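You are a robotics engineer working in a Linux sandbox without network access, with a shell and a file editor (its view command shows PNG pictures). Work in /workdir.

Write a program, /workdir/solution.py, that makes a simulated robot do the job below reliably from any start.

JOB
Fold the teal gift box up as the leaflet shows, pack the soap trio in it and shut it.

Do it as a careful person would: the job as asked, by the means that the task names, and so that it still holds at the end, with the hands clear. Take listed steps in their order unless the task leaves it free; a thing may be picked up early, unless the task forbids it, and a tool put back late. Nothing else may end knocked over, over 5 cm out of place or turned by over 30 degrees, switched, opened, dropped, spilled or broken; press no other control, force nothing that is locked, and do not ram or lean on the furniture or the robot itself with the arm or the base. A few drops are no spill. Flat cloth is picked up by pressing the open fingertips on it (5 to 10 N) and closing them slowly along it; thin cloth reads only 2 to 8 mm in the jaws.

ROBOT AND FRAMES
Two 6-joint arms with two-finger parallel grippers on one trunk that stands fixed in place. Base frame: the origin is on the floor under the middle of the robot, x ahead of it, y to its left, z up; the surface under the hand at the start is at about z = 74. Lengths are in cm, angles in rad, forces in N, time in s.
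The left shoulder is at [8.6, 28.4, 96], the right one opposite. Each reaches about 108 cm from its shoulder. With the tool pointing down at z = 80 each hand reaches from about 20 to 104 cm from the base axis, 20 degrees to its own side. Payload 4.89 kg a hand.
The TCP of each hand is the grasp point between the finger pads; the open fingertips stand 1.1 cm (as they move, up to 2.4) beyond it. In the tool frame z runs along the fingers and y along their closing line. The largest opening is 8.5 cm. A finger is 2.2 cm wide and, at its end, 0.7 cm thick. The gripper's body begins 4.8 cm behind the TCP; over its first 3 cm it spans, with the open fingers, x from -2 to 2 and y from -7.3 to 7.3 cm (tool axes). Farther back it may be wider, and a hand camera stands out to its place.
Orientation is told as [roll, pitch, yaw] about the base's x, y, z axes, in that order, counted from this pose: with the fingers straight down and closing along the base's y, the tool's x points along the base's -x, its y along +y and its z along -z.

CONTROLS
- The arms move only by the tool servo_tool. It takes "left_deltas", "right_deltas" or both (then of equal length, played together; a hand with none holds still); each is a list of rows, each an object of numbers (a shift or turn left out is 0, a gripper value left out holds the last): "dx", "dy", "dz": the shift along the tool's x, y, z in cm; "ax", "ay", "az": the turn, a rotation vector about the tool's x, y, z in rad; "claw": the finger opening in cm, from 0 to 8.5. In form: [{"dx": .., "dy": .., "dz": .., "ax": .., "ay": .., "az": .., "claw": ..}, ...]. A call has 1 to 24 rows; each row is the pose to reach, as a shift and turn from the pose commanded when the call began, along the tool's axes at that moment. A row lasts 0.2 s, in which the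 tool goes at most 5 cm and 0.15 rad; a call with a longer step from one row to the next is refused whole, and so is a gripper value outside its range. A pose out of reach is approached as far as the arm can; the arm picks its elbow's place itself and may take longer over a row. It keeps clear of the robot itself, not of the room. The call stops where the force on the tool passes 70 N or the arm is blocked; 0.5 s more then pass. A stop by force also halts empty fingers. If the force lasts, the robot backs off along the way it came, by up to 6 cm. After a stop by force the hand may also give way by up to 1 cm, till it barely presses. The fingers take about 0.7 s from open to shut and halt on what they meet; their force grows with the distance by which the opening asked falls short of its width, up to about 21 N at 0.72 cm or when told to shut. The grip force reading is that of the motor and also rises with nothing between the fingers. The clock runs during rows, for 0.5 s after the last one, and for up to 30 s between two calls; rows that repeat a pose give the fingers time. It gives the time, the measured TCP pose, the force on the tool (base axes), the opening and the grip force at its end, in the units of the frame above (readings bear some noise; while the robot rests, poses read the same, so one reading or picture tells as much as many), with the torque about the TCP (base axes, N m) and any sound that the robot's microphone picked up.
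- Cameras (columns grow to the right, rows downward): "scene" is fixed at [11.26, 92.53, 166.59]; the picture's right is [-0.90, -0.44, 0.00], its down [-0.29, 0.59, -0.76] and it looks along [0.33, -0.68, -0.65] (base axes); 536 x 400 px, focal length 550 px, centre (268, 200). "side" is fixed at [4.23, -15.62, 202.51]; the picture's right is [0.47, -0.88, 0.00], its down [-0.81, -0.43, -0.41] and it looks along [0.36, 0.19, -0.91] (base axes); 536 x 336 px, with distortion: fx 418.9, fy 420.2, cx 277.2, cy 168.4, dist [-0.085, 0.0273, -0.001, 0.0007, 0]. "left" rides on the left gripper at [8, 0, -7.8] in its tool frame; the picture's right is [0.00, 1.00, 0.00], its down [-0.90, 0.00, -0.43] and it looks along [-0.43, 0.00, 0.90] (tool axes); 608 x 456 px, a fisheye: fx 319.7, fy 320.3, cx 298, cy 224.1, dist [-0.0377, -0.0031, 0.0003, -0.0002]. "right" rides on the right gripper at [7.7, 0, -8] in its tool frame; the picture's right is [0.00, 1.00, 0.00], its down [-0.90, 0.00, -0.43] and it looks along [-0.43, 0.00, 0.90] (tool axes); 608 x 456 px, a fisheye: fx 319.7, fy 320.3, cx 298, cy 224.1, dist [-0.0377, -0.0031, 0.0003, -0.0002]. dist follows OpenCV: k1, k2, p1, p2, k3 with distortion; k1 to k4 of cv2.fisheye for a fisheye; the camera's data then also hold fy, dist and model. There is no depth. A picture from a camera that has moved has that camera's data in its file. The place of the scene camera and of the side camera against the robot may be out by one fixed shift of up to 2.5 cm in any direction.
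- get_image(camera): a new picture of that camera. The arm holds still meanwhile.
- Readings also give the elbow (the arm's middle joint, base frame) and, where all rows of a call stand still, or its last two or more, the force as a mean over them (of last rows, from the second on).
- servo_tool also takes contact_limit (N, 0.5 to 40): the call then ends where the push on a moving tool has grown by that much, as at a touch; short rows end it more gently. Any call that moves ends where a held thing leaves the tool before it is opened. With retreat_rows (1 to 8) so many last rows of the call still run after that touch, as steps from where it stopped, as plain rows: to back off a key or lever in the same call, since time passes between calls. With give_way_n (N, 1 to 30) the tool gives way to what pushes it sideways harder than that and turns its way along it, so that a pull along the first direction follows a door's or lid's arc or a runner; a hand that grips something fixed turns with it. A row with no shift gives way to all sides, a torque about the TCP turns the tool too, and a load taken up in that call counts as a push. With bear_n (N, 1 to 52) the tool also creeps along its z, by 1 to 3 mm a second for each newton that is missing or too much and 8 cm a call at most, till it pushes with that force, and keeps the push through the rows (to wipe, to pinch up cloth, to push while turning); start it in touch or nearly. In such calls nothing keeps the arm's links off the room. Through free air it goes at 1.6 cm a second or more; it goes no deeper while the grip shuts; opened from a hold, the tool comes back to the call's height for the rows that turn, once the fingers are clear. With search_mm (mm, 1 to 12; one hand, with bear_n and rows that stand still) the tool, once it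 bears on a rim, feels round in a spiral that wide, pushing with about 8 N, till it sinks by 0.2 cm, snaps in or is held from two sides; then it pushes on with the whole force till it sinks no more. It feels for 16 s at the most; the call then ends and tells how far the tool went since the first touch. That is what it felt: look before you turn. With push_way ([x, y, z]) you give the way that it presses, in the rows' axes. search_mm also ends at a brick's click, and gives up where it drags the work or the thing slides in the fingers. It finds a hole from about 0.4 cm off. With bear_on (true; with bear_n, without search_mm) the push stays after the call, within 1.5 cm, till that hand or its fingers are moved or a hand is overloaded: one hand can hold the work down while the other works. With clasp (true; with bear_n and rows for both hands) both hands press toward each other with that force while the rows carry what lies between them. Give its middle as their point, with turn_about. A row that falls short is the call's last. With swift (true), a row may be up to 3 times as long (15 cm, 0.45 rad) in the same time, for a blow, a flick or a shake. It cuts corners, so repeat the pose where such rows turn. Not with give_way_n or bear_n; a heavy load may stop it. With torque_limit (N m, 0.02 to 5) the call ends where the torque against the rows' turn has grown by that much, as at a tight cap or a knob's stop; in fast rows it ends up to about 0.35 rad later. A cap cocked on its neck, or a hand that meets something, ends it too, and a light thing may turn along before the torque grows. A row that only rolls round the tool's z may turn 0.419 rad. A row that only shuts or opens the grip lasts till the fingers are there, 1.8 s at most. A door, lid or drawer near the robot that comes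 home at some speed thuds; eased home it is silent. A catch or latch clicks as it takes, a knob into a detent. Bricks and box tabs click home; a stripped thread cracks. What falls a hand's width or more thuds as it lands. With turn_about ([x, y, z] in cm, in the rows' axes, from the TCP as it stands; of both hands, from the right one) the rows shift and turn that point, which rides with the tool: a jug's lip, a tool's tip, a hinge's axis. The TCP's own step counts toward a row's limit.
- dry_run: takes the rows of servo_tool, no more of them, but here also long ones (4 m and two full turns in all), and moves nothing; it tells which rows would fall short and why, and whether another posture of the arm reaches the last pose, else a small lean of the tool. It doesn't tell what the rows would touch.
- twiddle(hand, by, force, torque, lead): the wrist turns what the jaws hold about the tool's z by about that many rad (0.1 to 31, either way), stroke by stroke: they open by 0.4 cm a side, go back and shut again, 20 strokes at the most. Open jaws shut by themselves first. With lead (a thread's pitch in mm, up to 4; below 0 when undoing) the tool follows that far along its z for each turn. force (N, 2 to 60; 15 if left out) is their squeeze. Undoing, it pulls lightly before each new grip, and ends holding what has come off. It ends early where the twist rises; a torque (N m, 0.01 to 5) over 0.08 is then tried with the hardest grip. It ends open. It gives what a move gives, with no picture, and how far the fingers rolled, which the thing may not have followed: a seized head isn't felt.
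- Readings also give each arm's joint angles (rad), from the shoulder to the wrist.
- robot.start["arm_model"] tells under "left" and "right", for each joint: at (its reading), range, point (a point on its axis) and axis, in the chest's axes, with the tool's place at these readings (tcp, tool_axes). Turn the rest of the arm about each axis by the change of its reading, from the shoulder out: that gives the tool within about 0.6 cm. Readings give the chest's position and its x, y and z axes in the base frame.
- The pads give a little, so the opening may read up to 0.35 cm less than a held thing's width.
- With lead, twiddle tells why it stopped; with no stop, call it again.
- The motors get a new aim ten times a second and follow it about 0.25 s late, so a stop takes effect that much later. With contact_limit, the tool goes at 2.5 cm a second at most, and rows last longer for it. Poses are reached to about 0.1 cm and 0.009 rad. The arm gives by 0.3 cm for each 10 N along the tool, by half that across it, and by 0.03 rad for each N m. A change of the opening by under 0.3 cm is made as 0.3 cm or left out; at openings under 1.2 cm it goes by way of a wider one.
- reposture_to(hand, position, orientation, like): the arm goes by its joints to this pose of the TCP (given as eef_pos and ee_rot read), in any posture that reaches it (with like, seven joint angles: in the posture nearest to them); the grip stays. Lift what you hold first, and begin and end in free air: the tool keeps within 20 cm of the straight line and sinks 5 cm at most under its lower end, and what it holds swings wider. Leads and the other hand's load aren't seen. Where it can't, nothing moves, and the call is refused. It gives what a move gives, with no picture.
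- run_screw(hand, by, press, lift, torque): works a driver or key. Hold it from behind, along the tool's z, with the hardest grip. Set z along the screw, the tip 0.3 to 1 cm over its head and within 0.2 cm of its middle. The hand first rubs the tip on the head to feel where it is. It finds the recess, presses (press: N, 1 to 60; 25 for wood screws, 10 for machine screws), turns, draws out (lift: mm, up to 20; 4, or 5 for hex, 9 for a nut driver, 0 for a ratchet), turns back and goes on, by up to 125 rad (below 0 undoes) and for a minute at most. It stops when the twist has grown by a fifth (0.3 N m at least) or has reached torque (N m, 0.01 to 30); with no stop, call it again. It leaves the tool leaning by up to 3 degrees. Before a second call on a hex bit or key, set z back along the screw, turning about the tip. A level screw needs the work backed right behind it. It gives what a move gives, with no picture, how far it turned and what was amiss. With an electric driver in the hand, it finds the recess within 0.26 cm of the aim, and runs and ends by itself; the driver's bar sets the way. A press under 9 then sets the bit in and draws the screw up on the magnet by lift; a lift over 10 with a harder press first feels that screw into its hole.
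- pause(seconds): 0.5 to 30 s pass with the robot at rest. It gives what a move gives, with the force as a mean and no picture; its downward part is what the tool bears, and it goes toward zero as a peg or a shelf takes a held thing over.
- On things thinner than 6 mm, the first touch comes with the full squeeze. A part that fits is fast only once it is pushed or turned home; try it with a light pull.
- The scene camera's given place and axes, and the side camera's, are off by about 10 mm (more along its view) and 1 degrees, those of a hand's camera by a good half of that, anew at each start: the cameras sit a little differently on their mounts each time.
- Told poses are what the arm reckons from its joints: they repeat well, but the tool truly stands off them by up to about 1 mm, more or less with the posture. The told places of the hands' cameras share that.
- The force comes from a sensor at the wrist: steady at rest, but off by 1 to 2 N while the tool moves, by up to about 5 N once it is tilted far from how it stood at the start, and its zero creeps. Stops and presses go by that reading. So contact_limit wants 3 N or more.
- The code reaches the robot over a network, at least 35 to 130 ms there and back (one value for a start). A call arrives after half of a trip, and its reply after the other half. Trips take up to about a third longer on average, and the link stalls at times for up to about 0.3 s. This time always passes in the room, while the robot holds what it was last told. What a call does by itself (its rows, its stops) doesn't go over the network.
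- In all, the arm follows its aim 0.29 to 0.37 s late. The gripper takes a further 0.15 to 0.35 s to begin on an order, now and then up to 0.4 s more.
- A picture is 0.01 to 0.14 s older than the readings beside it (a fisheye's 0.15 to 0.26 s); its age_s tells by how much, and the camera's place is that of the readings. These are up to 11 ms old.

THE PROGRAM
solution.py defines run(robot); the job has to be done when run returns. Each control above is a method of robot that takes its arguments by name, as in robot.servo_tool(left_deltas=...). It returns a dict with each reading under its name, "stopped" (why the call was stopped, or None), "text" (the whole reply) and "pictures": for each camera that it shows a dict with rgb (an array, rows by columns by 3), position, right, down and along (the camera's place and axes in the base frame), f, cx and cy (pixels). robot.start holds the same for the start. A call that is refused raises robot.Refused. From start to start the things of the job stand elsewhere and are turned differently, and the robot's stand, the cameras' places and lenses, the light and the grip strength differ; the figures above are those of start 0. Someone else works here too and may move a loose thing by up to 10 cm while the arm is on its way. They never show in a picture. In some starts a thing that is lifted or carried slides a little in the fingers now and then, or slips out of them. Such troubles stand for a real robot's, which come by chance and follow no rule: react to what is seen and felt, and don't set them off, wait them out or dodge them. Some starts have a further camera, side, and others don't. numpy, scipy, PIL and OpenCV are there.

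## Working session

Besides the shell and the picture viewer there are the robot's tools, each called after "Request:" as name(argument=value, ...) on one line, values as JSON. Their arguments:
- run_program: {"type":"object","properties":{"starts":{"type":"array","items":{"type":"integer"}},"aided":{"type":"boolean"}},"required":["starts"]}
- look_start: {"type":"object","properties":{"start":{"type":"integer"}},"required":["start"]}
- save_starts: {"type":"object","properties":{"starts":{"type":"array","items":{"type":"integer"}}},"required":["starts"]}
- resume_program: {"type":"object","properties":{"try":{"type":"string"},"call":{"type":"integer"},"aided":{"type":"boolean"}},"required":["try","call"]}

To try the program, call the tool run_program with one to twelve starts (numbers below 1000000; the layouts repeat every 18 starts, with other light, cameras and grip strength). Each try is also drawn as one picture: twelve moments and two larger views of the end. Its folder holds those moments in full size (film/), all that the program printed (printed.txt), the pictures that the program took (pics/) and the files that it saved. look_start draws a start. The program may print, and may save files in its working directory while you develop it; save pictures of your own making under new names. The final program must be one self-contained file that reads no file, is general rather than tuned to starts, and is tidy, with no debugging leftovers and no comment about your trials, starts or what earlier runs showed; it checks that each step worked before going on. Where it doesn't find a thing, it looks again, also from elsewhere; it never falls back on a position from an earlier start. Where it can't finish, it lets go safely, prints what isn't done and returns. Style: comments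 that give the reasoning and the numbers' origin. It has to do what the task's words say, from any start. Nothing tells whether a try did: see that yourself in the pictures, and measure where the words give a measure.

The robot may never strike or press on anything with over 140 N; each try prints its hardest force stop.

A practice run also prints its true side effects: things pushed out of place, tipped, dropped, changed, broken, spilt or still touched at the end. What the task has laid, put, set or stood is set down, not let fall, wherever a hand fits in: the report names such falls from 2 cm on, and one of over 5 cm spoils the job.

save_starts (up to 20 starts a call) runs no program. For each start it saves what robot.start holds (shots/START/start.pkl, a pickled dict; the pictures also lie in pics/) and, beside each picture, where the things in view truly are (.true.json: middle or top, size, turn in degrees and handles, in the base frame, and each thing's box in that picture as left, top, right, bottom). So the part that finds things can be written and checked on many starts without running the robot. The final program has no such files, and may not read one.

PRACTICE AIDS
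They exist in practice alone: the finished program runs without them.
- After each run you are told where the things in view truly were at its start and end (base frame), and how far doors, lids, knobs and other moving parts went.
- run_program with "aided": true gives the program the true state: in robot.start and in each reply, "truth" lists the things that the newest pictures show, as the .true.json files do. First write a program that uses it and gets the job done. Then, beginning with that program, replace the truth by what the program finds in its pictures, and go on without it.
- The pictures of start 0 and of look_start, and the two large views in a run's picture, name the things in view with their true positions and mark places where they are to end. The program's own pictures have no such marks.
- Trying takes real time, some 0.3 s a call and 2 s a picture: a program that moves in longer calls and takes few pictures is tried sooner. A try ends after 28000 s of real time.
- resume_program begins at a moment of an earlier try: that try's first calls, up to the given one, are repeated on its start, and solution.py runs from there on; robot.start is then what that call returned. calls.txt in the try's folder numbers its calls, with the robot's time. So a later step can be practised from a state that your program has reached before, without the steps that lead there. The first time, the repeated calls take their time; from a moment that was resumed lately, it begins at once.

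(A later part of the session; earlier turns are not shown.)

```bash
cd /workdir; cat src/e_moves.py src/g_run.py
```

```text
# ---------------------------------------------------------------------------------------------
# The handgrips. All ways are in the box frame and follow from the blank's measures above.

def pin(hand, spot, R, force, opening=0, brace=0):
    """Presses the fingertips on flat card, so that friction holds the box against the folding.

    The table holds only 0.45 of the force, so the hand can brace itself against a push to come:
    shifted by 1 cm, it takes about 12 N of it."""
    p = vec(*spot, CARD) - foremost(R, -Z, opening)
    hand.travel((p + 7 * Z, R, opening))
    if hand.go((p + 0.6 * Z, R), (p + 0.6 * Z, R), step=1, contact_limit=6):
        raise Setback('something is in the way of the holding hand')
    hand.tare()
    p += 0.05 * Z
    hand.go((p, R), step=0.3)
    hand.bear([(p + share * brace, R) for share in (0, 0, 0, 0.3, 0.6, 1, 1)], force)


def pin_side_flap(hand):
    """Holds the box by its still flat inner wall, well away from the ears and the lid."""
    pin(hand, (17.9, 0), lean(90, 20, 90), 40, opening=6)


def unpin(hand, height=8):
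    p = hand.position       # a braced hand relaxes first, or it would drag the box along
    hand.go((p - 0.4 * Z,), (p + height * Z,), step=2)
    hand.tare()


def withdraw(hand):
    """From wherever a step broke off: loosens the grip, backs out along the fingers and goes up."""
    hand.resync()
    p, R, width = hand.position, hand.aim[1], hand.read('width')
    if p[2] < 22:
        hand.go(*[(p, R, min(width + 2, 8.5) if width > 0.15 else 0)] * 4)
        p = p - 6 * R[:, 2]
        hand.travel((p, R), ((*p[:2], max(p[2], 24)), R))


def jaws(u, z, opening, inward=0, told=None, v=-1.2):
    """Jaws closing along u with their tips' middle at (u, v, z), the tool leaning inward."""
    p, R, _ = tips_at((u, v, z), turn(V, -inward) @ DOWN, opening)
    return p, R, opening if told is None else told


WALL_U = 8.975      # the middle of a finished side wall, which is three cards (1 cm) thick


def hold_wall(hand, force, v, z):
    """Takes a finished side wall between the fingers and presses it on the table."""
    hand.travel(jaws(15, 14, 3, v=v - 2), jaws(WALL_U, 9, 3, v=v))
    if hand.go(jaws(WALL_U, z, 3, v=v), step=1, contact_limit=5):
        raise Setback('the fingers did not get astride the side wall')
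    hand.tare()
    hand.go(*[jaws(WALL_U, z, 1, told=0, v=v)] * 4)
    hand.bear([jaws(WALL_U, z - 0.35, 1, told=0, v=v)] * 5, force)


def leave_wall(hand):
    p, R = hand.position, hand.aim[1]
    hand.go(*[(p, R)] * 2, *[(p, R, 3)] * 3, ((*p[:2], 10), R), ((20, -5, 18), R, 0))
    hand.tare()


def scoop(hand, edge, inward, force, length, R):
    """Raises a flat flap by its cut edge, as with a fingernail; gives where that edge was.

    No finger gets under 2.8 mm card. So its upright side is pressed against the edge until the
    friction there outweighs the crease, and then goes up along the edge's arc about the crease."""
    toe = foremost(R, -Z) + HALF_FINGER * inward
    edge, table = vec(*edge, 0), None
    for _ in range(3):
        p = edge - 0.8 * inward - toe
        hand.go((p + 6 * Z, R, 0))
        hand.tare()
        if hand.go((p + 0.5 * Z, R), (p + 0.5 * Z, R), step=1, contact_limit=6):
            raise Setback('something is in the way of the scooping finger')
        hand.tare()
        if table is None:
            if not hand.go((p - 0.5 * Z, R), step=0.1, contact_limit=3):
                raise Setback('no table beside the edge')
            table = hand.position[2]
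        p[2] = table - 0.12     # a few N on the table, so that the finger cannot ride up the edge
        hand.go((p, R), (p + 0.7 * inward, R), step=0.3)
        p += 0.7 * inward
        for _ in range(8):
            push = -hand.force @ inward - 0.4 * max(hand.force[2], 0)   # less the table's friction
            if push > force - 2:
                break
            p += inward * np.clip((force - push) * 0.025, 0.06, 0.35)
            hand.go((p, R))
        touched = hand.position + toe
        p[2] = table
        hand.go(*[(p + length * ((1 - cos_sin(a)[0]) * inward + cos_sin(a)[1] * Z)
                   + min(0.1, 0.008 * a) * inward, R) for a in range(4, 45, 4)], step=0.5)
        if -hand.force @ inward > 2:    # the flap now leans on the finger
            return touched
        hand.go(hand.shift(2 * Z))
        force += 3
    raise Setback('the flap would not come up')


def press_front_wall(hand, top, seconds, crease=FRONT_V):
    """Presses the raised front wall on to the angle top, with a fingertip beside its notch."""
    R = lean(0, 20, 90)     # leaning away from the holder
    toe = foremost(R, -Z) + HALF_FINGER * V

    def at(angle):
        # A wall that still leans outward meets the finger with its edge, 0.6 cm before the tip.
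        c, s = cos_sin(angle)
        radius = np.interp(angle, (70, 125), (3.2, 4.2))
        v = crease - np.interp(angle, (70, 90), (0.6, 0)) - radius * c - MID * s
        return vec(2.7, v, MID + radius * s - MID * c) - toe, R

    ways = [at(angle) for angle in np.linspace(70, top, 9)]
    hand.go(*ways, step=0.7)
    hand.rig.wait(seconds)
    hand.go(*ways[-2::-1], ((4, -12, 7), R), ((16, -6, 14), R), step=1.5)


def raise_front_wall(worker, holder, top):
    # The holder's rubber pads, not its finger backs, must bear on the floor: they grip better.
    pin(holder, (0, 4), lean(100, 35, 100), 42, brace=-V)
    worker.rig.confirm(worker)
    worker.travel(((10, -13, 10), DOWN, 0))
    edge = scoop(worker, (2.7, FRONT_V - WALL), V, 20, WALL, DOWN)
    press_front_wall(worker, top, 10, edge[1] + WALL)
    unpin(holder)


def bend_front_wall_again(hand, top, seconds):
    hand.travel(tips_at((6, -14, 10), DOWN), tips_at((2.7, -13, 1.2), DOWN))
    press_front_wall(hand, top, seconds)


def raise_tuck(worker, holder):
    """Stands the tuck flap up: it is the only handle by which the lid can be lifted."""
    pin(holder, (1, 16), lean(80, 35, 80), 42, brace=V)
    worker.rig.confirm(worker)
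    worker.travel(((16, 22, 14), DOWN, 0))
    crease = scoop(worker, (2, END_V), -V, 20, END_V - TUCK_V, DOWN)[1] - (END_V - TUCK_V)
    worker.go(*[tips_at((2, crease + v + HALF_FINGER, 3.1), DOWN) for v in (1.8, -1.3)], step=0.7)
    worker.rig.wait(3)
    worker.go(((2, crease + 5, 7), DOWN), ((14, 22, 14), DOWN))
    unpin(holder, 9)


def behind_back_wall(angle, R, above=0.0):
    """The way that has the fingertip on the back wall's outside, the wall being at an angle."""
    c, s = cos_sin(angle)
    spot = vec(3, BACK_V + 4.3 * c + MID * s, MID + 4.3 * s - MID * c + above)
    return spot - foremost(R, -Z), R, 0


def press_back_wall(hand, top, seconds):
    """Presses the raised back wall on to the angle top. The tool leans clear of the lid."""
    R = lean(135, 42, 145)
    ways = [behind_back_wall(angle, R) for angle in np.linspace(60, top, 9)]
    p = ways[0][0] + 3 * V
    approach = [(p + (17, -3, 8), R, 0), (p + (17, 0, 2), R), (p, R)]
    hand.travel(*approach)
    hand.go(*ways, step=0.7)
    hand.rig.wait(seconds)
    hand.travel(*ways[::-2], *approach[::-1])


def raise_back_wall(worker, holder, top):
    """Swings lid and back wall up by the tuck flap, then presses the wall on from behind."""
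    rig, crease = worker.rig, vec(0, BACK_V, MID)

    def handle(angle, pull=0.25):
        # The tuck's crease moves on its arc, pulled a little outward to keep the lid straight.
        c, s = cos_sin(angle)
        R = turn(U, max(0, angle - 85) / 2) @ ACROSS
        return crease + (TUCK_V - BACK_V + pull) * vec(0, c, s) - 2.96 * R[:, 2], R

    def behind(angle, above=0.0):
        return behind_back_wall(angle, lean(90, 28, 135), above)

    pin(holder, (3, -2), lean(0, 35, 80), 35)
    rig.confirm(worker)
    grip = vec(0, TUCK_V, 3.1)
    worker.travel((grip + (0, 0.4, 9), ACROSS, 8.5))
    if worker.go((grip + 0.4 * V, ACROSS), step=1, contact_limit=6):
        raise Setback('the fingers did not get astride the tuck flap')
    worker.go((grip + 0.2 * V, ACROSS, 6), (grip + 0.1 * V, ACROSS, 4), (grip, ACROSS, 2),
              *[(grip, ACROSS, 0)] * 3)
    worker.go(*[handle(a) for a in range(5, 86, 5)], step=1.5)
    rig.wait(3)
    # Near 50 degrees the crease is slack, so the holder can change over to the side flap, out of
    # the lid's way.
    worker.go(*[handle(a, 0.1) for a in range(75, 44, -10)])
    unpin(holder, 7)
    holder.travel(((15, 0, 10), lean(0, 20, 90)))
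    pin_side_flap(holder)
    worker.go(*[handle(a) for a in range(50, 131, 5)], handle(135, 0), step=1.5)
    # Pulling farther would only bend the lid's crease. The wall itself is pressed from here on.
    unpin(holder, 6)
    holder.travel(((18, 6, 13), behind(0)[1], 0), (behind(135)[0] + (6, 5, 8),), behind(135, 1.5))
    holder.go(behind(133), step=0.5)
    for angle in np.linspace(140, top, 3):
        rig.move({holder: [behind(angle + 0.7 * (angle - 138))], worker: [handle(angle - 3, 0.1)]},
                 step=4.9)
    rig.wait(10)
    rig.move({holder: [behind(135)], worker: [handle(135, 0.1)]}, step=4.9)
    holder.travel(behind(135, 2), (behind(135)[0] + (8, 6, 9),), ((24, 4, 16),))
    worker.go(*[handle(a, 0.1) for a in range(130, 89, -10)])
    worker.open(8.5)
    worker.travel(worker.shift(7 * Z), worker.shift(vec(20, 0, 7)))


def bend_ear(hand, end, top):
    """Sweeps a fingertip round an ear's upright crease; end is -1 at the front, 1 at the back."""
    ways = []
    for angle in (-50, -20, 10, 40, 70, 100, 130, top):
        c, s = cos_sin(angle)
        along, outside = vec(c, -end * s, 0), vec(s, end * c, 0)
        # At the back the tool leans away from the upright lid and its wing.
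        toward = np.interp(angle, (0, 90, 170), (120, 75, 0))
        R = DOWN if end < 0 else lean(toward, np.interp(angle, (0, 90, 170), (42, 35, 25)), toward)
        radius = np.interp(angle, (0, 60, 120), (3.9, 3.6, 3.4))
        finger = HALF_FINGER * abs(R[:, 0] @ outside) + 1.2 * abs(R[:, 1] @ outside) + MID
        ways.append(tips_at(vec(EAR_U, 5.7 * end, 1.6) + radius * along + finger * outside, R))
    p, R, _ = ways[0]
    hand.travel((p - 9 * R[:, 2] + (2, 2 * end, 0), R, 0), (p + 0.7 * end * V, R))
    hand.go(*ways, step=1.2)
    hand.rig.wait(3)
    p, R, _ = ways[-1]
    p = p - (1.5, 2.2 * end, 0)
    hand.travel((p, R), (p - 8 * R[:, 2], R), (p - 8 * R[:, 2] + (13, 0, 1), R))


def outer_tip(u, z, opening, inward=0, told=None):
    """Like jaws, but with the outer finger's tip at (u, z)."""
    c, s = cos_sin(inward)
    return jaws(u - opening / 2 * c, z - opening / 2 * s, opening, inward, told)


def go_gently(hand, ways, step, what):
    """Goes the ways one by one, and gives up where the card pushes back harder than it should."""
    for way in ways:
        hand.go(way, step=step)
        if np.linalg.norm(hand.force) > 45:
            raise Setback(f'{what} jammed')


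def crease_side_flap(hand, angles):
    """Raises a side flap, whose three creases stand at these angles, and bends its top strip."""
    widths = np.diff((OUTER_U, TOP_U, INNER_U, END_U))
    u, z = widths @ np.array([cos_sin(a) for a in np.cumsum(angles)]) + (OUTER_U, 0)
    hand.travel(((24, 0, 14), ACROSS, 0))
    if z < 1:
        # The edge is felt more exactly than it is seen, and the top strip is only 0.7 cm wide.
        edge = scoop(hand, (END_U, -0.3), -U, 14, 5.4, ACROSS)
        hand.rig.origin += hand.axes @ U * (edge[0] - END_U + 0.15)
    else:
        # An edge that stands clear of the table is simply taken along its arc.
        hand.travel(*[tips_at((END_U + 3, -1.5, height), ACROSS) for height in (8, 0.4)])
        arc = [5.4 * vec(*cos_sin(a)) for a in range(0, 50, 5) if 5.4 * cos_sin(a)[1] > z]
        hand.go(*[tips_at((u + HALF_FINGER + du, -1.5, 0.4 + dz), ACROSS)
                  for du, dz in (point - arc[0] for point in arc)], step=0.5)

    def on_outer_wall(angle):
        c, s = cos_sin(angle)
        return jaws(OUTER_U + 4.1 * c - MID * s + 1.1, 0.2 + 4.1 * s + MID * c, 2.2)

    def lifted(angle):
        c, s = cos_sin(angle)
        return jaws(OUTER_U - 0.1 + WALL * c, 0.6 + WALL * s, 0.3, 15, 0)

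    # Pushing the flap over bends its three creases by chance shares.
    hand.go(*[tips_at((u + HALF_FINGER, -1.5, z), ACROSS)
              for u, z in ((17.2, 3.6), (15.3, 5.9), (13, 7.7), (10, 8.4), (7.5, 8))], step=1)
    hand.travel(*[tips_at((u, -1.5, z), ACROSS) for u, z in ((13.1, 10), (15.1, 13))],
                jaws(13.8, 12.5, 7))
    # The top strip needs a bend of its own. The jaws take the flap between them, lay the outer
    # wall back on the table, and the outer finger rolls the strip up round the inner one.
    hand.go(jaws(13.8, 5.5, 7), jaws(13.4, 5, 2.2), *map(on_outer_wall, (50, 35, 20, 8)),
            outer_tip(15.5, 0.15, 2.2), step=1)
    go_gently(hand, [outer_tip(14.95, 0.1, 2.2), outer_tip(14.85, 0.33, 2.2, 6),
                     outer_tip(14.6, 0.58, 2.2, 13), *[jaws(13.85, 0.4, 0.3, 13, 0)] * 2],
              0.15, 'the top strip')
    if hand.read('width') < MID:
        raise Setback('the side flap is not between the fingers')
    # The strip is bent far enough when the TCP has come to 13.6; stiffer card takes a harder push.
    for _ in range(3):
        short = hand.position[0] - 13.6
        if short < 0.1 or hand.force[0] > 32:
            break
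        hand.go(hand.shift(short * vec(-1.5, 0, 0.7)), step=0.15)
    hand.rig.wait(5)
    hand.go(lifted(15), lifted(30), step=1)
    hand.open(4)
    hand.travel(hand.shift(-3 * hand.aim[1][:, 2]), jaws(14, 10.5, 4))


def close_side_wall(hand):
    """Stands a creased side flap up, rolls it over the ears and presses its two tabs home."""
    hand.travel(jaws(21, 10, 5, -20), outer_tip(22, 3, 5, -35))
    # The leaning open jaws form a V: one finger stands the wall up, the other turns the inner
    # wall down, and then they close on both.
    hand.go(*[outer_tip(u, z, 5, -35) for u, z in ((16, 3.2), (13, 3.5), (11, 3.7), (9.5, 3.8))],
            step=0.8)
    go_gently(hand, [outer_tip(9.5, *way) for way in (
        (3.8, 4.7, -17), (3.6, 4.4), (2, 3.6), (1.6, 2.7), (1.6, 1.7), (1.6, 0.95, 0, 0))],
        0.8, 'the inner wall')
    # On their way the tabs scrape over the floor and have to lift the inner wall, which the pad
    # holds down. If the jaws stall there, they let it rise and shut again.
    for _ in range(3):
        if hand.read('width') < 1.2:
            break
        hand.go(*[outer_tip(9.5, 1.6, hand.read('width') + 0.4)] * 3,
                *[outer_tip(9.5, 1.9, 0.95, 0, 0)] * 4)
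    # Going down 1.1 cm (about 30 N), the pads hold the tabs over their slots and drag them in.
    hand.go(hand.shift(-1.1 * Z), step=0.2)
    hand.go((hand.position, hand.aim[1]))
    hand.open(3)
    hand.travel(hand.shift(6 * Z))
    # The wall's top is pressed too, and ever harder as long as a tab's click is missing.
    for v, force in ((-1.2, 22), (2, 28), (-3, 28), (0, 35)):
        hand.travel(jaws(8.8, 7.5, 0, v=v))
        hand.go(jaws(8.8, 5.8, 0, v=v), step=0.8)
        hand.go(jaws(8.8, WALL + CARD - GIVE[2] * force, 0, v=v), step=0.15)
        hand.travel(jaws(8.8, 9, 0, v=v))
        if hand.rig.clicks >= 2:
            break


def on_lid(lid, u, along, inside=0.0):
    """A point by the lid, which stands at an angle (0 upright, 90 shut) on the back wall."""
    c, s = cos_sin(lid)
    return vec(u, BACK_V - along * s - inside * c, WALL + MID + along * c - inside * s)


LID = TUCK_V - LID_V


def open_lid(hand, top):
    """Bends the lid back, so that the gripper fits over the floor with the soap."""
    def at(lid, clear=0.0):
        return tips_at(on_lid(lid, 5, 12.5, MID) - (1.2 + clear) * V, DOWN)

    hand.travel(((9, -1, 20), DOWN, 0), at(0, 2))
    hand.go(*map(at, np.linspace(0, top, 6)), step=1.5)
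    hand.rig.wait(3)
    hand.travel(at(top / 2, 1), at(top / 2, 4), ((22, 0, 22), DOWN))


def bend_tuck(hand, lid, tuck, top):
    """Grips the tuck flap from above and turns it about its crease, the lid leaning back."""
    def at(lid, tuck, opening=0):
        c, s = cos_sin(tuck)
        spot = on_lid(lid, 2, LID + 1.2 * c, 1.2 * s)       # 1.2 cm from the crease
        return tips_at(spot, turn(U, lid + tuck) @ ACROSS, opening)

    def path(*corners):
        return [at(*p) for a, b in zip(corners, corners[1:]) for p in np.linspace(a, b, 7)[1:]]

    tuck = max(tuck, -lid)      # the jaws come straight down, and stand the flap up as they shut
    p, R, _ = at(lid, tuck, 7)
    hand.travel((p - 7 * R[:, 2], R, 7), (p, R))
    hand.go(at(lid, tuck, 3), *[at(lid, tuck)] * 4)
    hand.go(*path((lid, tuck), (-45, max(tuck, 40)), (-48, 80), (-48, top)), step=1.5)
    hand.rig.wait(5)
    # The lid is left about upright, where its wings can be reached from the sides.
    hand.go(*path((-48, top), (-10, 80)), at(12, 62), at(-5, 70), step=1.5)
    hand.go(*[at(-5, 70, 5)] * 3)
    hand.travel(hand.shift(-7 * hand.aim[1][:, 2]), ((16, 0, 26), ACROSS))


def bend_wing(hand, lid, gap):
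    """Sweeps a wing from behind round its crease, till it is gap cm from the lid's inside."""
    def at(u, inside, along=5.3, angle=60):
        return tips_at(on_lid(lid, u, along, inside), turn(U, lid) @ lean(0, angle, 90))

    # The tool leans to pass under the tuck flap, but only close to the box: farther out the
    # forearm would swing into the room's wall.
    hand.travel(at(15, -4, 12, 25), at(11.4, -3.5))
    hand.go(at(11.4, -1), at(10.9, 2), at(8.3, 3.8), at(5.9, 3.5), at(5.1, 2), at(5, gap), step=1.2)
    hand.rig.wait(5)
    hand.travel(at(5, 6.7), at(12, 6.7, 8, 50))


def shut_lid(hand, lid):
    """Takes lid and tuck between the open jaws, bends the tuck in and carries both home."""
    def at(lid, tuck, tilt=0.0, wider=0.0, from_tuck=False, sink=0.0):
        # One fingertip lies on the lid and one on the tuck, each 2.8 cm from their crease.
        c, s = cos_sin(tuck)
        back = on_lid(lid, 0, LID - 2.8, -MID)
        front = on_lid(lid, 0, LID + 2.8 * c + MID * s, 2.8 * s - MID * c)
        line = back - front
        opening = np.linalg.norm(line) + wider
        pitch = math.degrees(math.atan2(line[2], line[1])) + tilt
        # A wrist straight behind the lid would be out of reach, so it leans to its own side there.
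        aside = np.clip(-1.3 * pitch - 5, 0, 45)
        R = turn(U, pitch) @ lean(90, aside, 90)
        half = turn(U, pitch) @ V * opening / 2
        corner = turn(U, pitch) @ Z * HALF_FINGER * cos_sin(aside)[1]
        return tips_at((front + half if from_tuck else back - half) + corner - sink * Z, R, opening)

    p, R, opening = at(lid, 60, 26, from_tuck=True)
    hand.travel((p + (8, 0, 8), ACROSS, opening), (p + (2, 1, 4), R), (p + (0, 0.7, 2), R))
    # At 112 degrees the tuck's edge passes inside the front wall as the lid comes down.
    for way in ((p, R), at(lid + 7, 85, 8, from_tuck=True, sink=0.15),
                at(lid + 10, 100, sink=0.15), at(lid + 13, 112, sink=0.15)):
        hand.go(way, step=1)
    if hand.go(*[at(a, 112, sink=0.15) for a in (15, 25, 35, 45, 53, 60, 66, 72) if a > lid + 13],
               step=0.5, contact_limit=20):
        raise Setback('the lid caught on a wall')
    # The front finger swings clear of the front wall, and the other presses the lid home.
    hand.go(at(75, 105, -20, 0.6), at(78, 105, -40, 2),
            *[at(a, 105, 37.5 - a, 2) for a in (82, 86, 89, 91, 93)], step=0.5)
    hand.rig.wait(6)
    hand.go(hand.shift(0.5 * Z), hand.shift(2 * Z), step=0.5)
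    hand.travel(hand.shift(8 * Z))


def press_lid(hand):
    """Presses home a lid whose tuck flap is already within the front wall."""
    hand.travel(tips_at((8, -3, 17), ACROSS), tips_at((0, -3, 13), ACROSS))
    hand.go(tips_at((0, -3, WALL - 0.2), ACROSS), step=0.4, contact_limit=15)
    hand.rig.wait(6)
    hand.go(hand.shift(2 * Z), step=0.5)
    hand.travel(hand.shift(8 * Z))


def run(robot):
    job = Job(robot)
    try:
        failed = job.work()
    except (Setback, robot.Refused) as trouble:
        failed = f'checking the last step ({trouble})'
        with contextlib.suppress(Setback, robot.Refused):
            job.let_go()
    if failed:
        print(f'Not done: "{failed}" and what follows it.')
    else:
        print('The box is folded, packed and shut.')
```

```bash
cd /workdir; cat src/dev.py mk.py ed.py sm.py lg.sh
```

```text
# ---- development wrapper (not part of the final program)
import json, sys, traceback
np.set_printoptions(suppress=True,precision=2,linewidth=250)
def log(*a):
    with open('log.txt','a') as f: print(*a,file=f)
TN={'front':'front wall','back':'back wall','lid':'lid','tuck':'tuck flap'}
for _h in HANDS:
    TN.update({f'{_h} front ear':f'{_h} front ear',f'{_h} back ear':f'{_h} back ear',f'{_h} wing':f'{_h} lid wing',f'{_h} outer':f'{_h} outer wall',f'{_h} top':f'{_h} wall top',f'{_h} inner':f'{_h} inner wall'})
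def short(k): return k if ' ' not in k else k[0].upper()+''.join(w[0] for w in k.split()[1:])
def fmt(s): return '(%.2f %.2f %.1f) '%(s['x'],s['y'],s['yaw'])+' '.join(f'{short(k)}={s[k]:.0f}' for k in NAMES[1:] if abs(s[k])>1.5)
class Dev(Job):
    def __init__(s,robot):
        s.n=0; s.T={}; s.new={}; s.npic=0; s.peek=False
        super().__init__(robot)
    def call(s,control,**a):
        r=super().call(control,**a); s.n+=1
        if control=='get_image':
            s.npic+=1
            if 'truth' in r:
                tr=r['truth']; tr=tr['things'] if isinstance(tr,dict) else tr
                N={t['name'].replace('teal gift box ',''):t for t in tr}; s.T.update(N); s.new.update(N)
        elif control=='servo_tool':
            s.new={}
            f=sys._getframe(1)
            while f.f_code.co_name in ('move','go','travel','open','bear','press','call','go_gently'): f=f.f_back
            o=f'  [{s.n}] {f.f_code.co_name}:{f.f_lineno}'
            for h in s.hands.values():
                if h.name+'_deltas' in a: o+=f" {h.name[0]} p={h.position} F={h.force.round(1)} w={h.read('width')}"
                elif np.linalg.norm(h.force)>6: o+=f" <{h.name[0]} {h.position} {h.force.round(0)}>"
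            hd=re.findall(r'^heard.*',r['text'],re.M)
            log(o,hd or '',(r['stopped'] or '')[:90])
            if s.peek and 'truth' in r and f.f_code.co_name in PEEKF:
                for c in PEEK.split('+'):
                    q=s.robot.get_image(camera=c); s.n+=1; s.npic+=1
                    tr=q['truth']; tr=tr['things'] if isinstance(tr,dict) else tr
                    N={t['name'].replace('teal gift box ',''):t for t in tr}; s.T.update(N); s.new.update(N)
                log('        ',' '.join(f"{short(k)}={s.new[n]['now']:.0f}" for k,n in TN.items() if n in s.new and any(w in k for w in WATCH)))
        return r
    def truth(s):
        if 'teal gift box' not in s.T: return None
        b=s.T['teal gift box']; a=math.radians(b['yaw']); st=dict(s.box)
        loc={'front wall':(0,-5.63),'back wall':(0,5.65),'left outer wall':(-9.32,0),'right outer wall':(9.32,0),'teal gift box':(0,0)}
        P=[v for k,v in loc.items() if k in s.new]; Q=[s.new[k].get('pivot',s.new[k]['centre'])[:2] for k in loc if k in s.new]
        o=b['centre'][:2]
        if len(P)>=3:
            P=np.array(P);Q=np.array(Q);p=P-P.mean(0);q=Q-Q.mean(0)
            a=math.atan2((p[:,0]*q[:,1]-p[:,1]*q[:,0]).sum(),(p*q).sum()); o=Q.mean(0)-turn(Z,math.degrees(a))[:2,:2]@P.mean(0)
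        st.update(x=o[0],y=o[1],yaw=math.degrees(a))
        for k,n in TN.items():
            if n in s.T: st[k]=s.T[n]['now']
        return st
    KEEP=('box','soap','span','calibrated','packed')
    def snap(s,tag,**k):
        d={q:getattr(s,q) for q in s.KEEP}; d.update({q:sorted(getattr(s,q)) for q in ('loose','creased','locked')})
        with open('snap.jsonl','a') as f: print(json.dumps(dict(tag=tag,n=s.n,**d,attempts=s.attempts,casts={h:m.tolist() for h,m in s.casts.items()},mounts={h:m.tolist() for h,m in s.mounts.items()},truth=s.truth(),tsoap=s.T.get('soap trio'),npic=s.npic,fresh=[k for k,n in TN.items() if n in s.new],**k),default=lambda x:x.item()),file=f)
    def report(s):
        t=s.truth(); so=s.T.get('soap trio')
        log(f'[{s.n}] t={s.reply["clock"]:.0f} SEEN ',fmt(s.box),'agree %.2f'%agreement(s.views,s.box),'soap',s.soap and np.array(s.soap))
        if t: log('      TRUTH ',fmt(t),'tilt',s.T['teal gift box']['tilt'],'soap',so and (so['centre'],so['yaw']),'stale',[short(k) for k in sorted(s.loose) if TN[k] not in s.new])
    def look(s):
        before,ex=dict(s.box),dict(s.expected)
        super().look(); s.report(); s.snap('look',before=before,expected=ex)
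    def confirm(s,hand):
        super().confirm(hand); t=s.truth()
        log(f'[{s.n}] confirm',fmt(s.box)[:22],'truth',t and fmt(t)[:22])
    def let_go(s):
        log('!!!!',repr(sys.exc_info()[1])[:150]); super().let_go()
    def attempt(s,name,*a):
        if name in SHOVE:
            dx,dy,da=SHOVE.pop(name); log('SHOVE',name,dx,dy,da); s.box_frame(); hold_wall(s.right,5,-3.2,3.3); g=s.right.aim
            s.set_frame(s.box['x']+dx,s.box['y']+dy,s.box['yaw']+da); s.right.go(g,step=1,swing=0.05); leave_wall(s.right)
            s.box_frame(); s.right.travel(HOME)
        log('====',name); s.peek=name in PEEKS; s.snap('begin '+name); s.order.append(name)
        super().attempt(name,*a)
        if name in ('find box','calibrate'): log('span',np.array(s.span),'mounts',s.mounts)
        if name=='find box': s.report()
        if name==LAST or len(s.order)>=MAXN: raise KeyboardInterrupt
def run(robot):
    if SNAP:
        robot.start['pictures']={h:np.array(SNAP['casts'][h]) for h in HANDS}; globals()['colour_cast']=lambda p:p
    j=Dev(robot); j.order=[]
    if SNAP:
        for q in j.KEEP: setattr(j,q,SNAP.get(q,q=='calibrated'))
        for q in ('loose','creased','locked'): setattr(j,q,set(SNAP.get(q,[])))
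        j.attempts.update(SNAP.get('attempts',{}))
        for h in HANDS: j.mounts[h][:]=SNAP['mounts'][h]
    try: print('result',j.work())
    except KeyboardInterrupt: pass
    except Exception as e:
        log(traceback.format_exc()[-900:]); print('FAILED',repr(e))
    print(', '.join(k+(f' x{n}' if n>1 else '') for k,n in collections.Counter(j.order).items()))
#!/usr/bin/env python3
# mk.py final | mk.py [key=value ...]  (truth=0/1 last=step peeks=a,b  from=TRY first=step)
import sys, json, glob, py_compile
a=dict(x.split('=',1) for x in sys.argv[1:] if '=' in x)
src=''.join(open(f).read() for f in sorted(glob.glob('/workdir/src/[a-z]_*.py')))
if 'final' in sys.argv: src=src.rstrip()+'\n'
else:
    snap=None
    if 'from' in a:
        S=[json.loads(l) for l in open(f"/workdir/runs/{a['from']}/snap.jsonl")]
        snap=[s for s in S if s['tag']=='begin '+a['first']][int(a.get('nth',0))]
        L=open(f"/workdir/runs/{a['from']}/calls.txt").read().strip().split('\n')
        print('resume call',snap['n'],'of',len(L))
        if 'casts' not in snap:
            import vt; snap['casts']={h:vt.cast_of(f"/workdir/runs/{a['from']}/pics",h).tolist() for h in vt.HANDS}
        snap.pop('tsoap',0); snap.pop('truth',0); snap.update(eval(a.get('set','{}')))
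    src+=f"SHOVE={a.get('shove','{}')}\nMAXN={a.get('n',60)}\nLAST={a.get('last')!r}\nPEEKS={a.get('peeks','').split(',')!r}\nPEEK={a.get('cam','')!r}\nWATCH={a.get('watch','').split(',')!r}\nPEEKF={a.get('funcs','').split(',')!r}\nSNAP={snap!r}\n"+open('/workdir/src/dev.py').read()
open('/workdir/solution.py','w').write(src); py_compile.compile('/workdir/solution.py',doraise=True)
def sub(f,a,b):
    f='/workdir/src/'+f; s=open(f).read(); assert s.count(a)==1,(f,a,s.count(a)); open(f,'w').write(s.replace(a,b))
def cut(f,a,b,new):
    f='/workdir/src/'+f; s=open(f).read(); assert s.count(a)==1,(f,a,s.count(a)); i=s.index(a); j=s.index(b,i) if b else len(s); open(f,'w').write(s[:i]+new+s[j:])
A,B,C,D,M,J='a_head.py','b_model.py','c_see.py','d_arms.py','e_moves.py','f_job.py'
#!/usr/bin/env python3
# sm.py RUNNUMBER : one line per step where something is notable
import sys,glob,re,json
for d in sorted(glob.glob(f'/workdir/runs/{sys.argv[1]}_*'),key=lambda d:int(d.split('start')[-1])):
    try: T=open(d+'/log.txt').read()
    except: print(d,'no log'); continue
    o=[]; worst=1
    for part in T.split('==== ')[1:]:
        name=part.split('\n')[0]; n=''
        k=len(re.findall(r'scoop:\d+ .*\n.*scoop:\d+ . p=\[[^\]]* 2\.[789]\d? *\]',part))
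        if k>1: n+=f' scoop x{k}'
        for m in re.findall(r'!!!! (.*)',part): n+=' !'+m[8:70]
        F=[(sum(float(x)**2 for x in f.split())**.5,w) for w,f in re.findall(r'\] (\w+:\d+) . p=\[.*?\] F=\[(.*?)\]',part) if not w.startswith(('pin:','hold_wall'))]
        if F and max(F)[0]>33: n+=f' F{max(F)[0]:.0f}@{max(F)[1]}'
        seen=re.findall(r'SEEN +(.*) agree (\S+)',part)
        if seen:
            st=dict(re.findall(r'(\w+)=(-?\d+)',seen[-1][0])); ag=float(seen[-1][1]); worst=min(worst,ag)
            if ag<0.85: n+=f' agree {ag}'
            key={'front wall':['front'],'raise tuck flap':['tuck'],'back wall':['back'],'right ears':['Rfe','Rbe'],'left ears':['Lfe','Lbe','front','back'],'square walls':['front','back'],'open lid':['lid'],'tuck flap':['lid','tuck'],'right wing':['Rw'],'left wing':['Lw','lid','tuck'],'shut lid':['lid']}.get(name,[])
            n=(' '+'/'.join(st.get(q,'0') for q in key) if key else '')+n
        if 'side wall' in name: n+=' '+str(part.count('click'))+'c'+('' if len(re.findall('close_side_wall',part))<19 else ' extra')
        o.append(''.join(w[:2] if i else w[:5] for i,w in enumerate(name.split()))+n)
    print(d.split('/')[-1],'|',', '.join(o),'\n')
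#!/bin/bash
# lg.sh RUN [FROM-step [TO-step]] : summary, or all lines of steps
if [ -z "$2" ]; then grep -E "====|SEEN|TRUTH|span|!!!!|heard" runs/$1/log.txt | sed -E 's/ tilt 0//; s/ stale \[\]//; s/  +/ /g' | cut -c1-190
else awk -v a="==== $2" -v n="${3:-1}" '$0==a{c++} /^====/{on=($0==a && c==n)} on' runs/$1/log.txt | sed -E 's/  +/ /g; s/stopped in //' | cut -c1-150; fi
```

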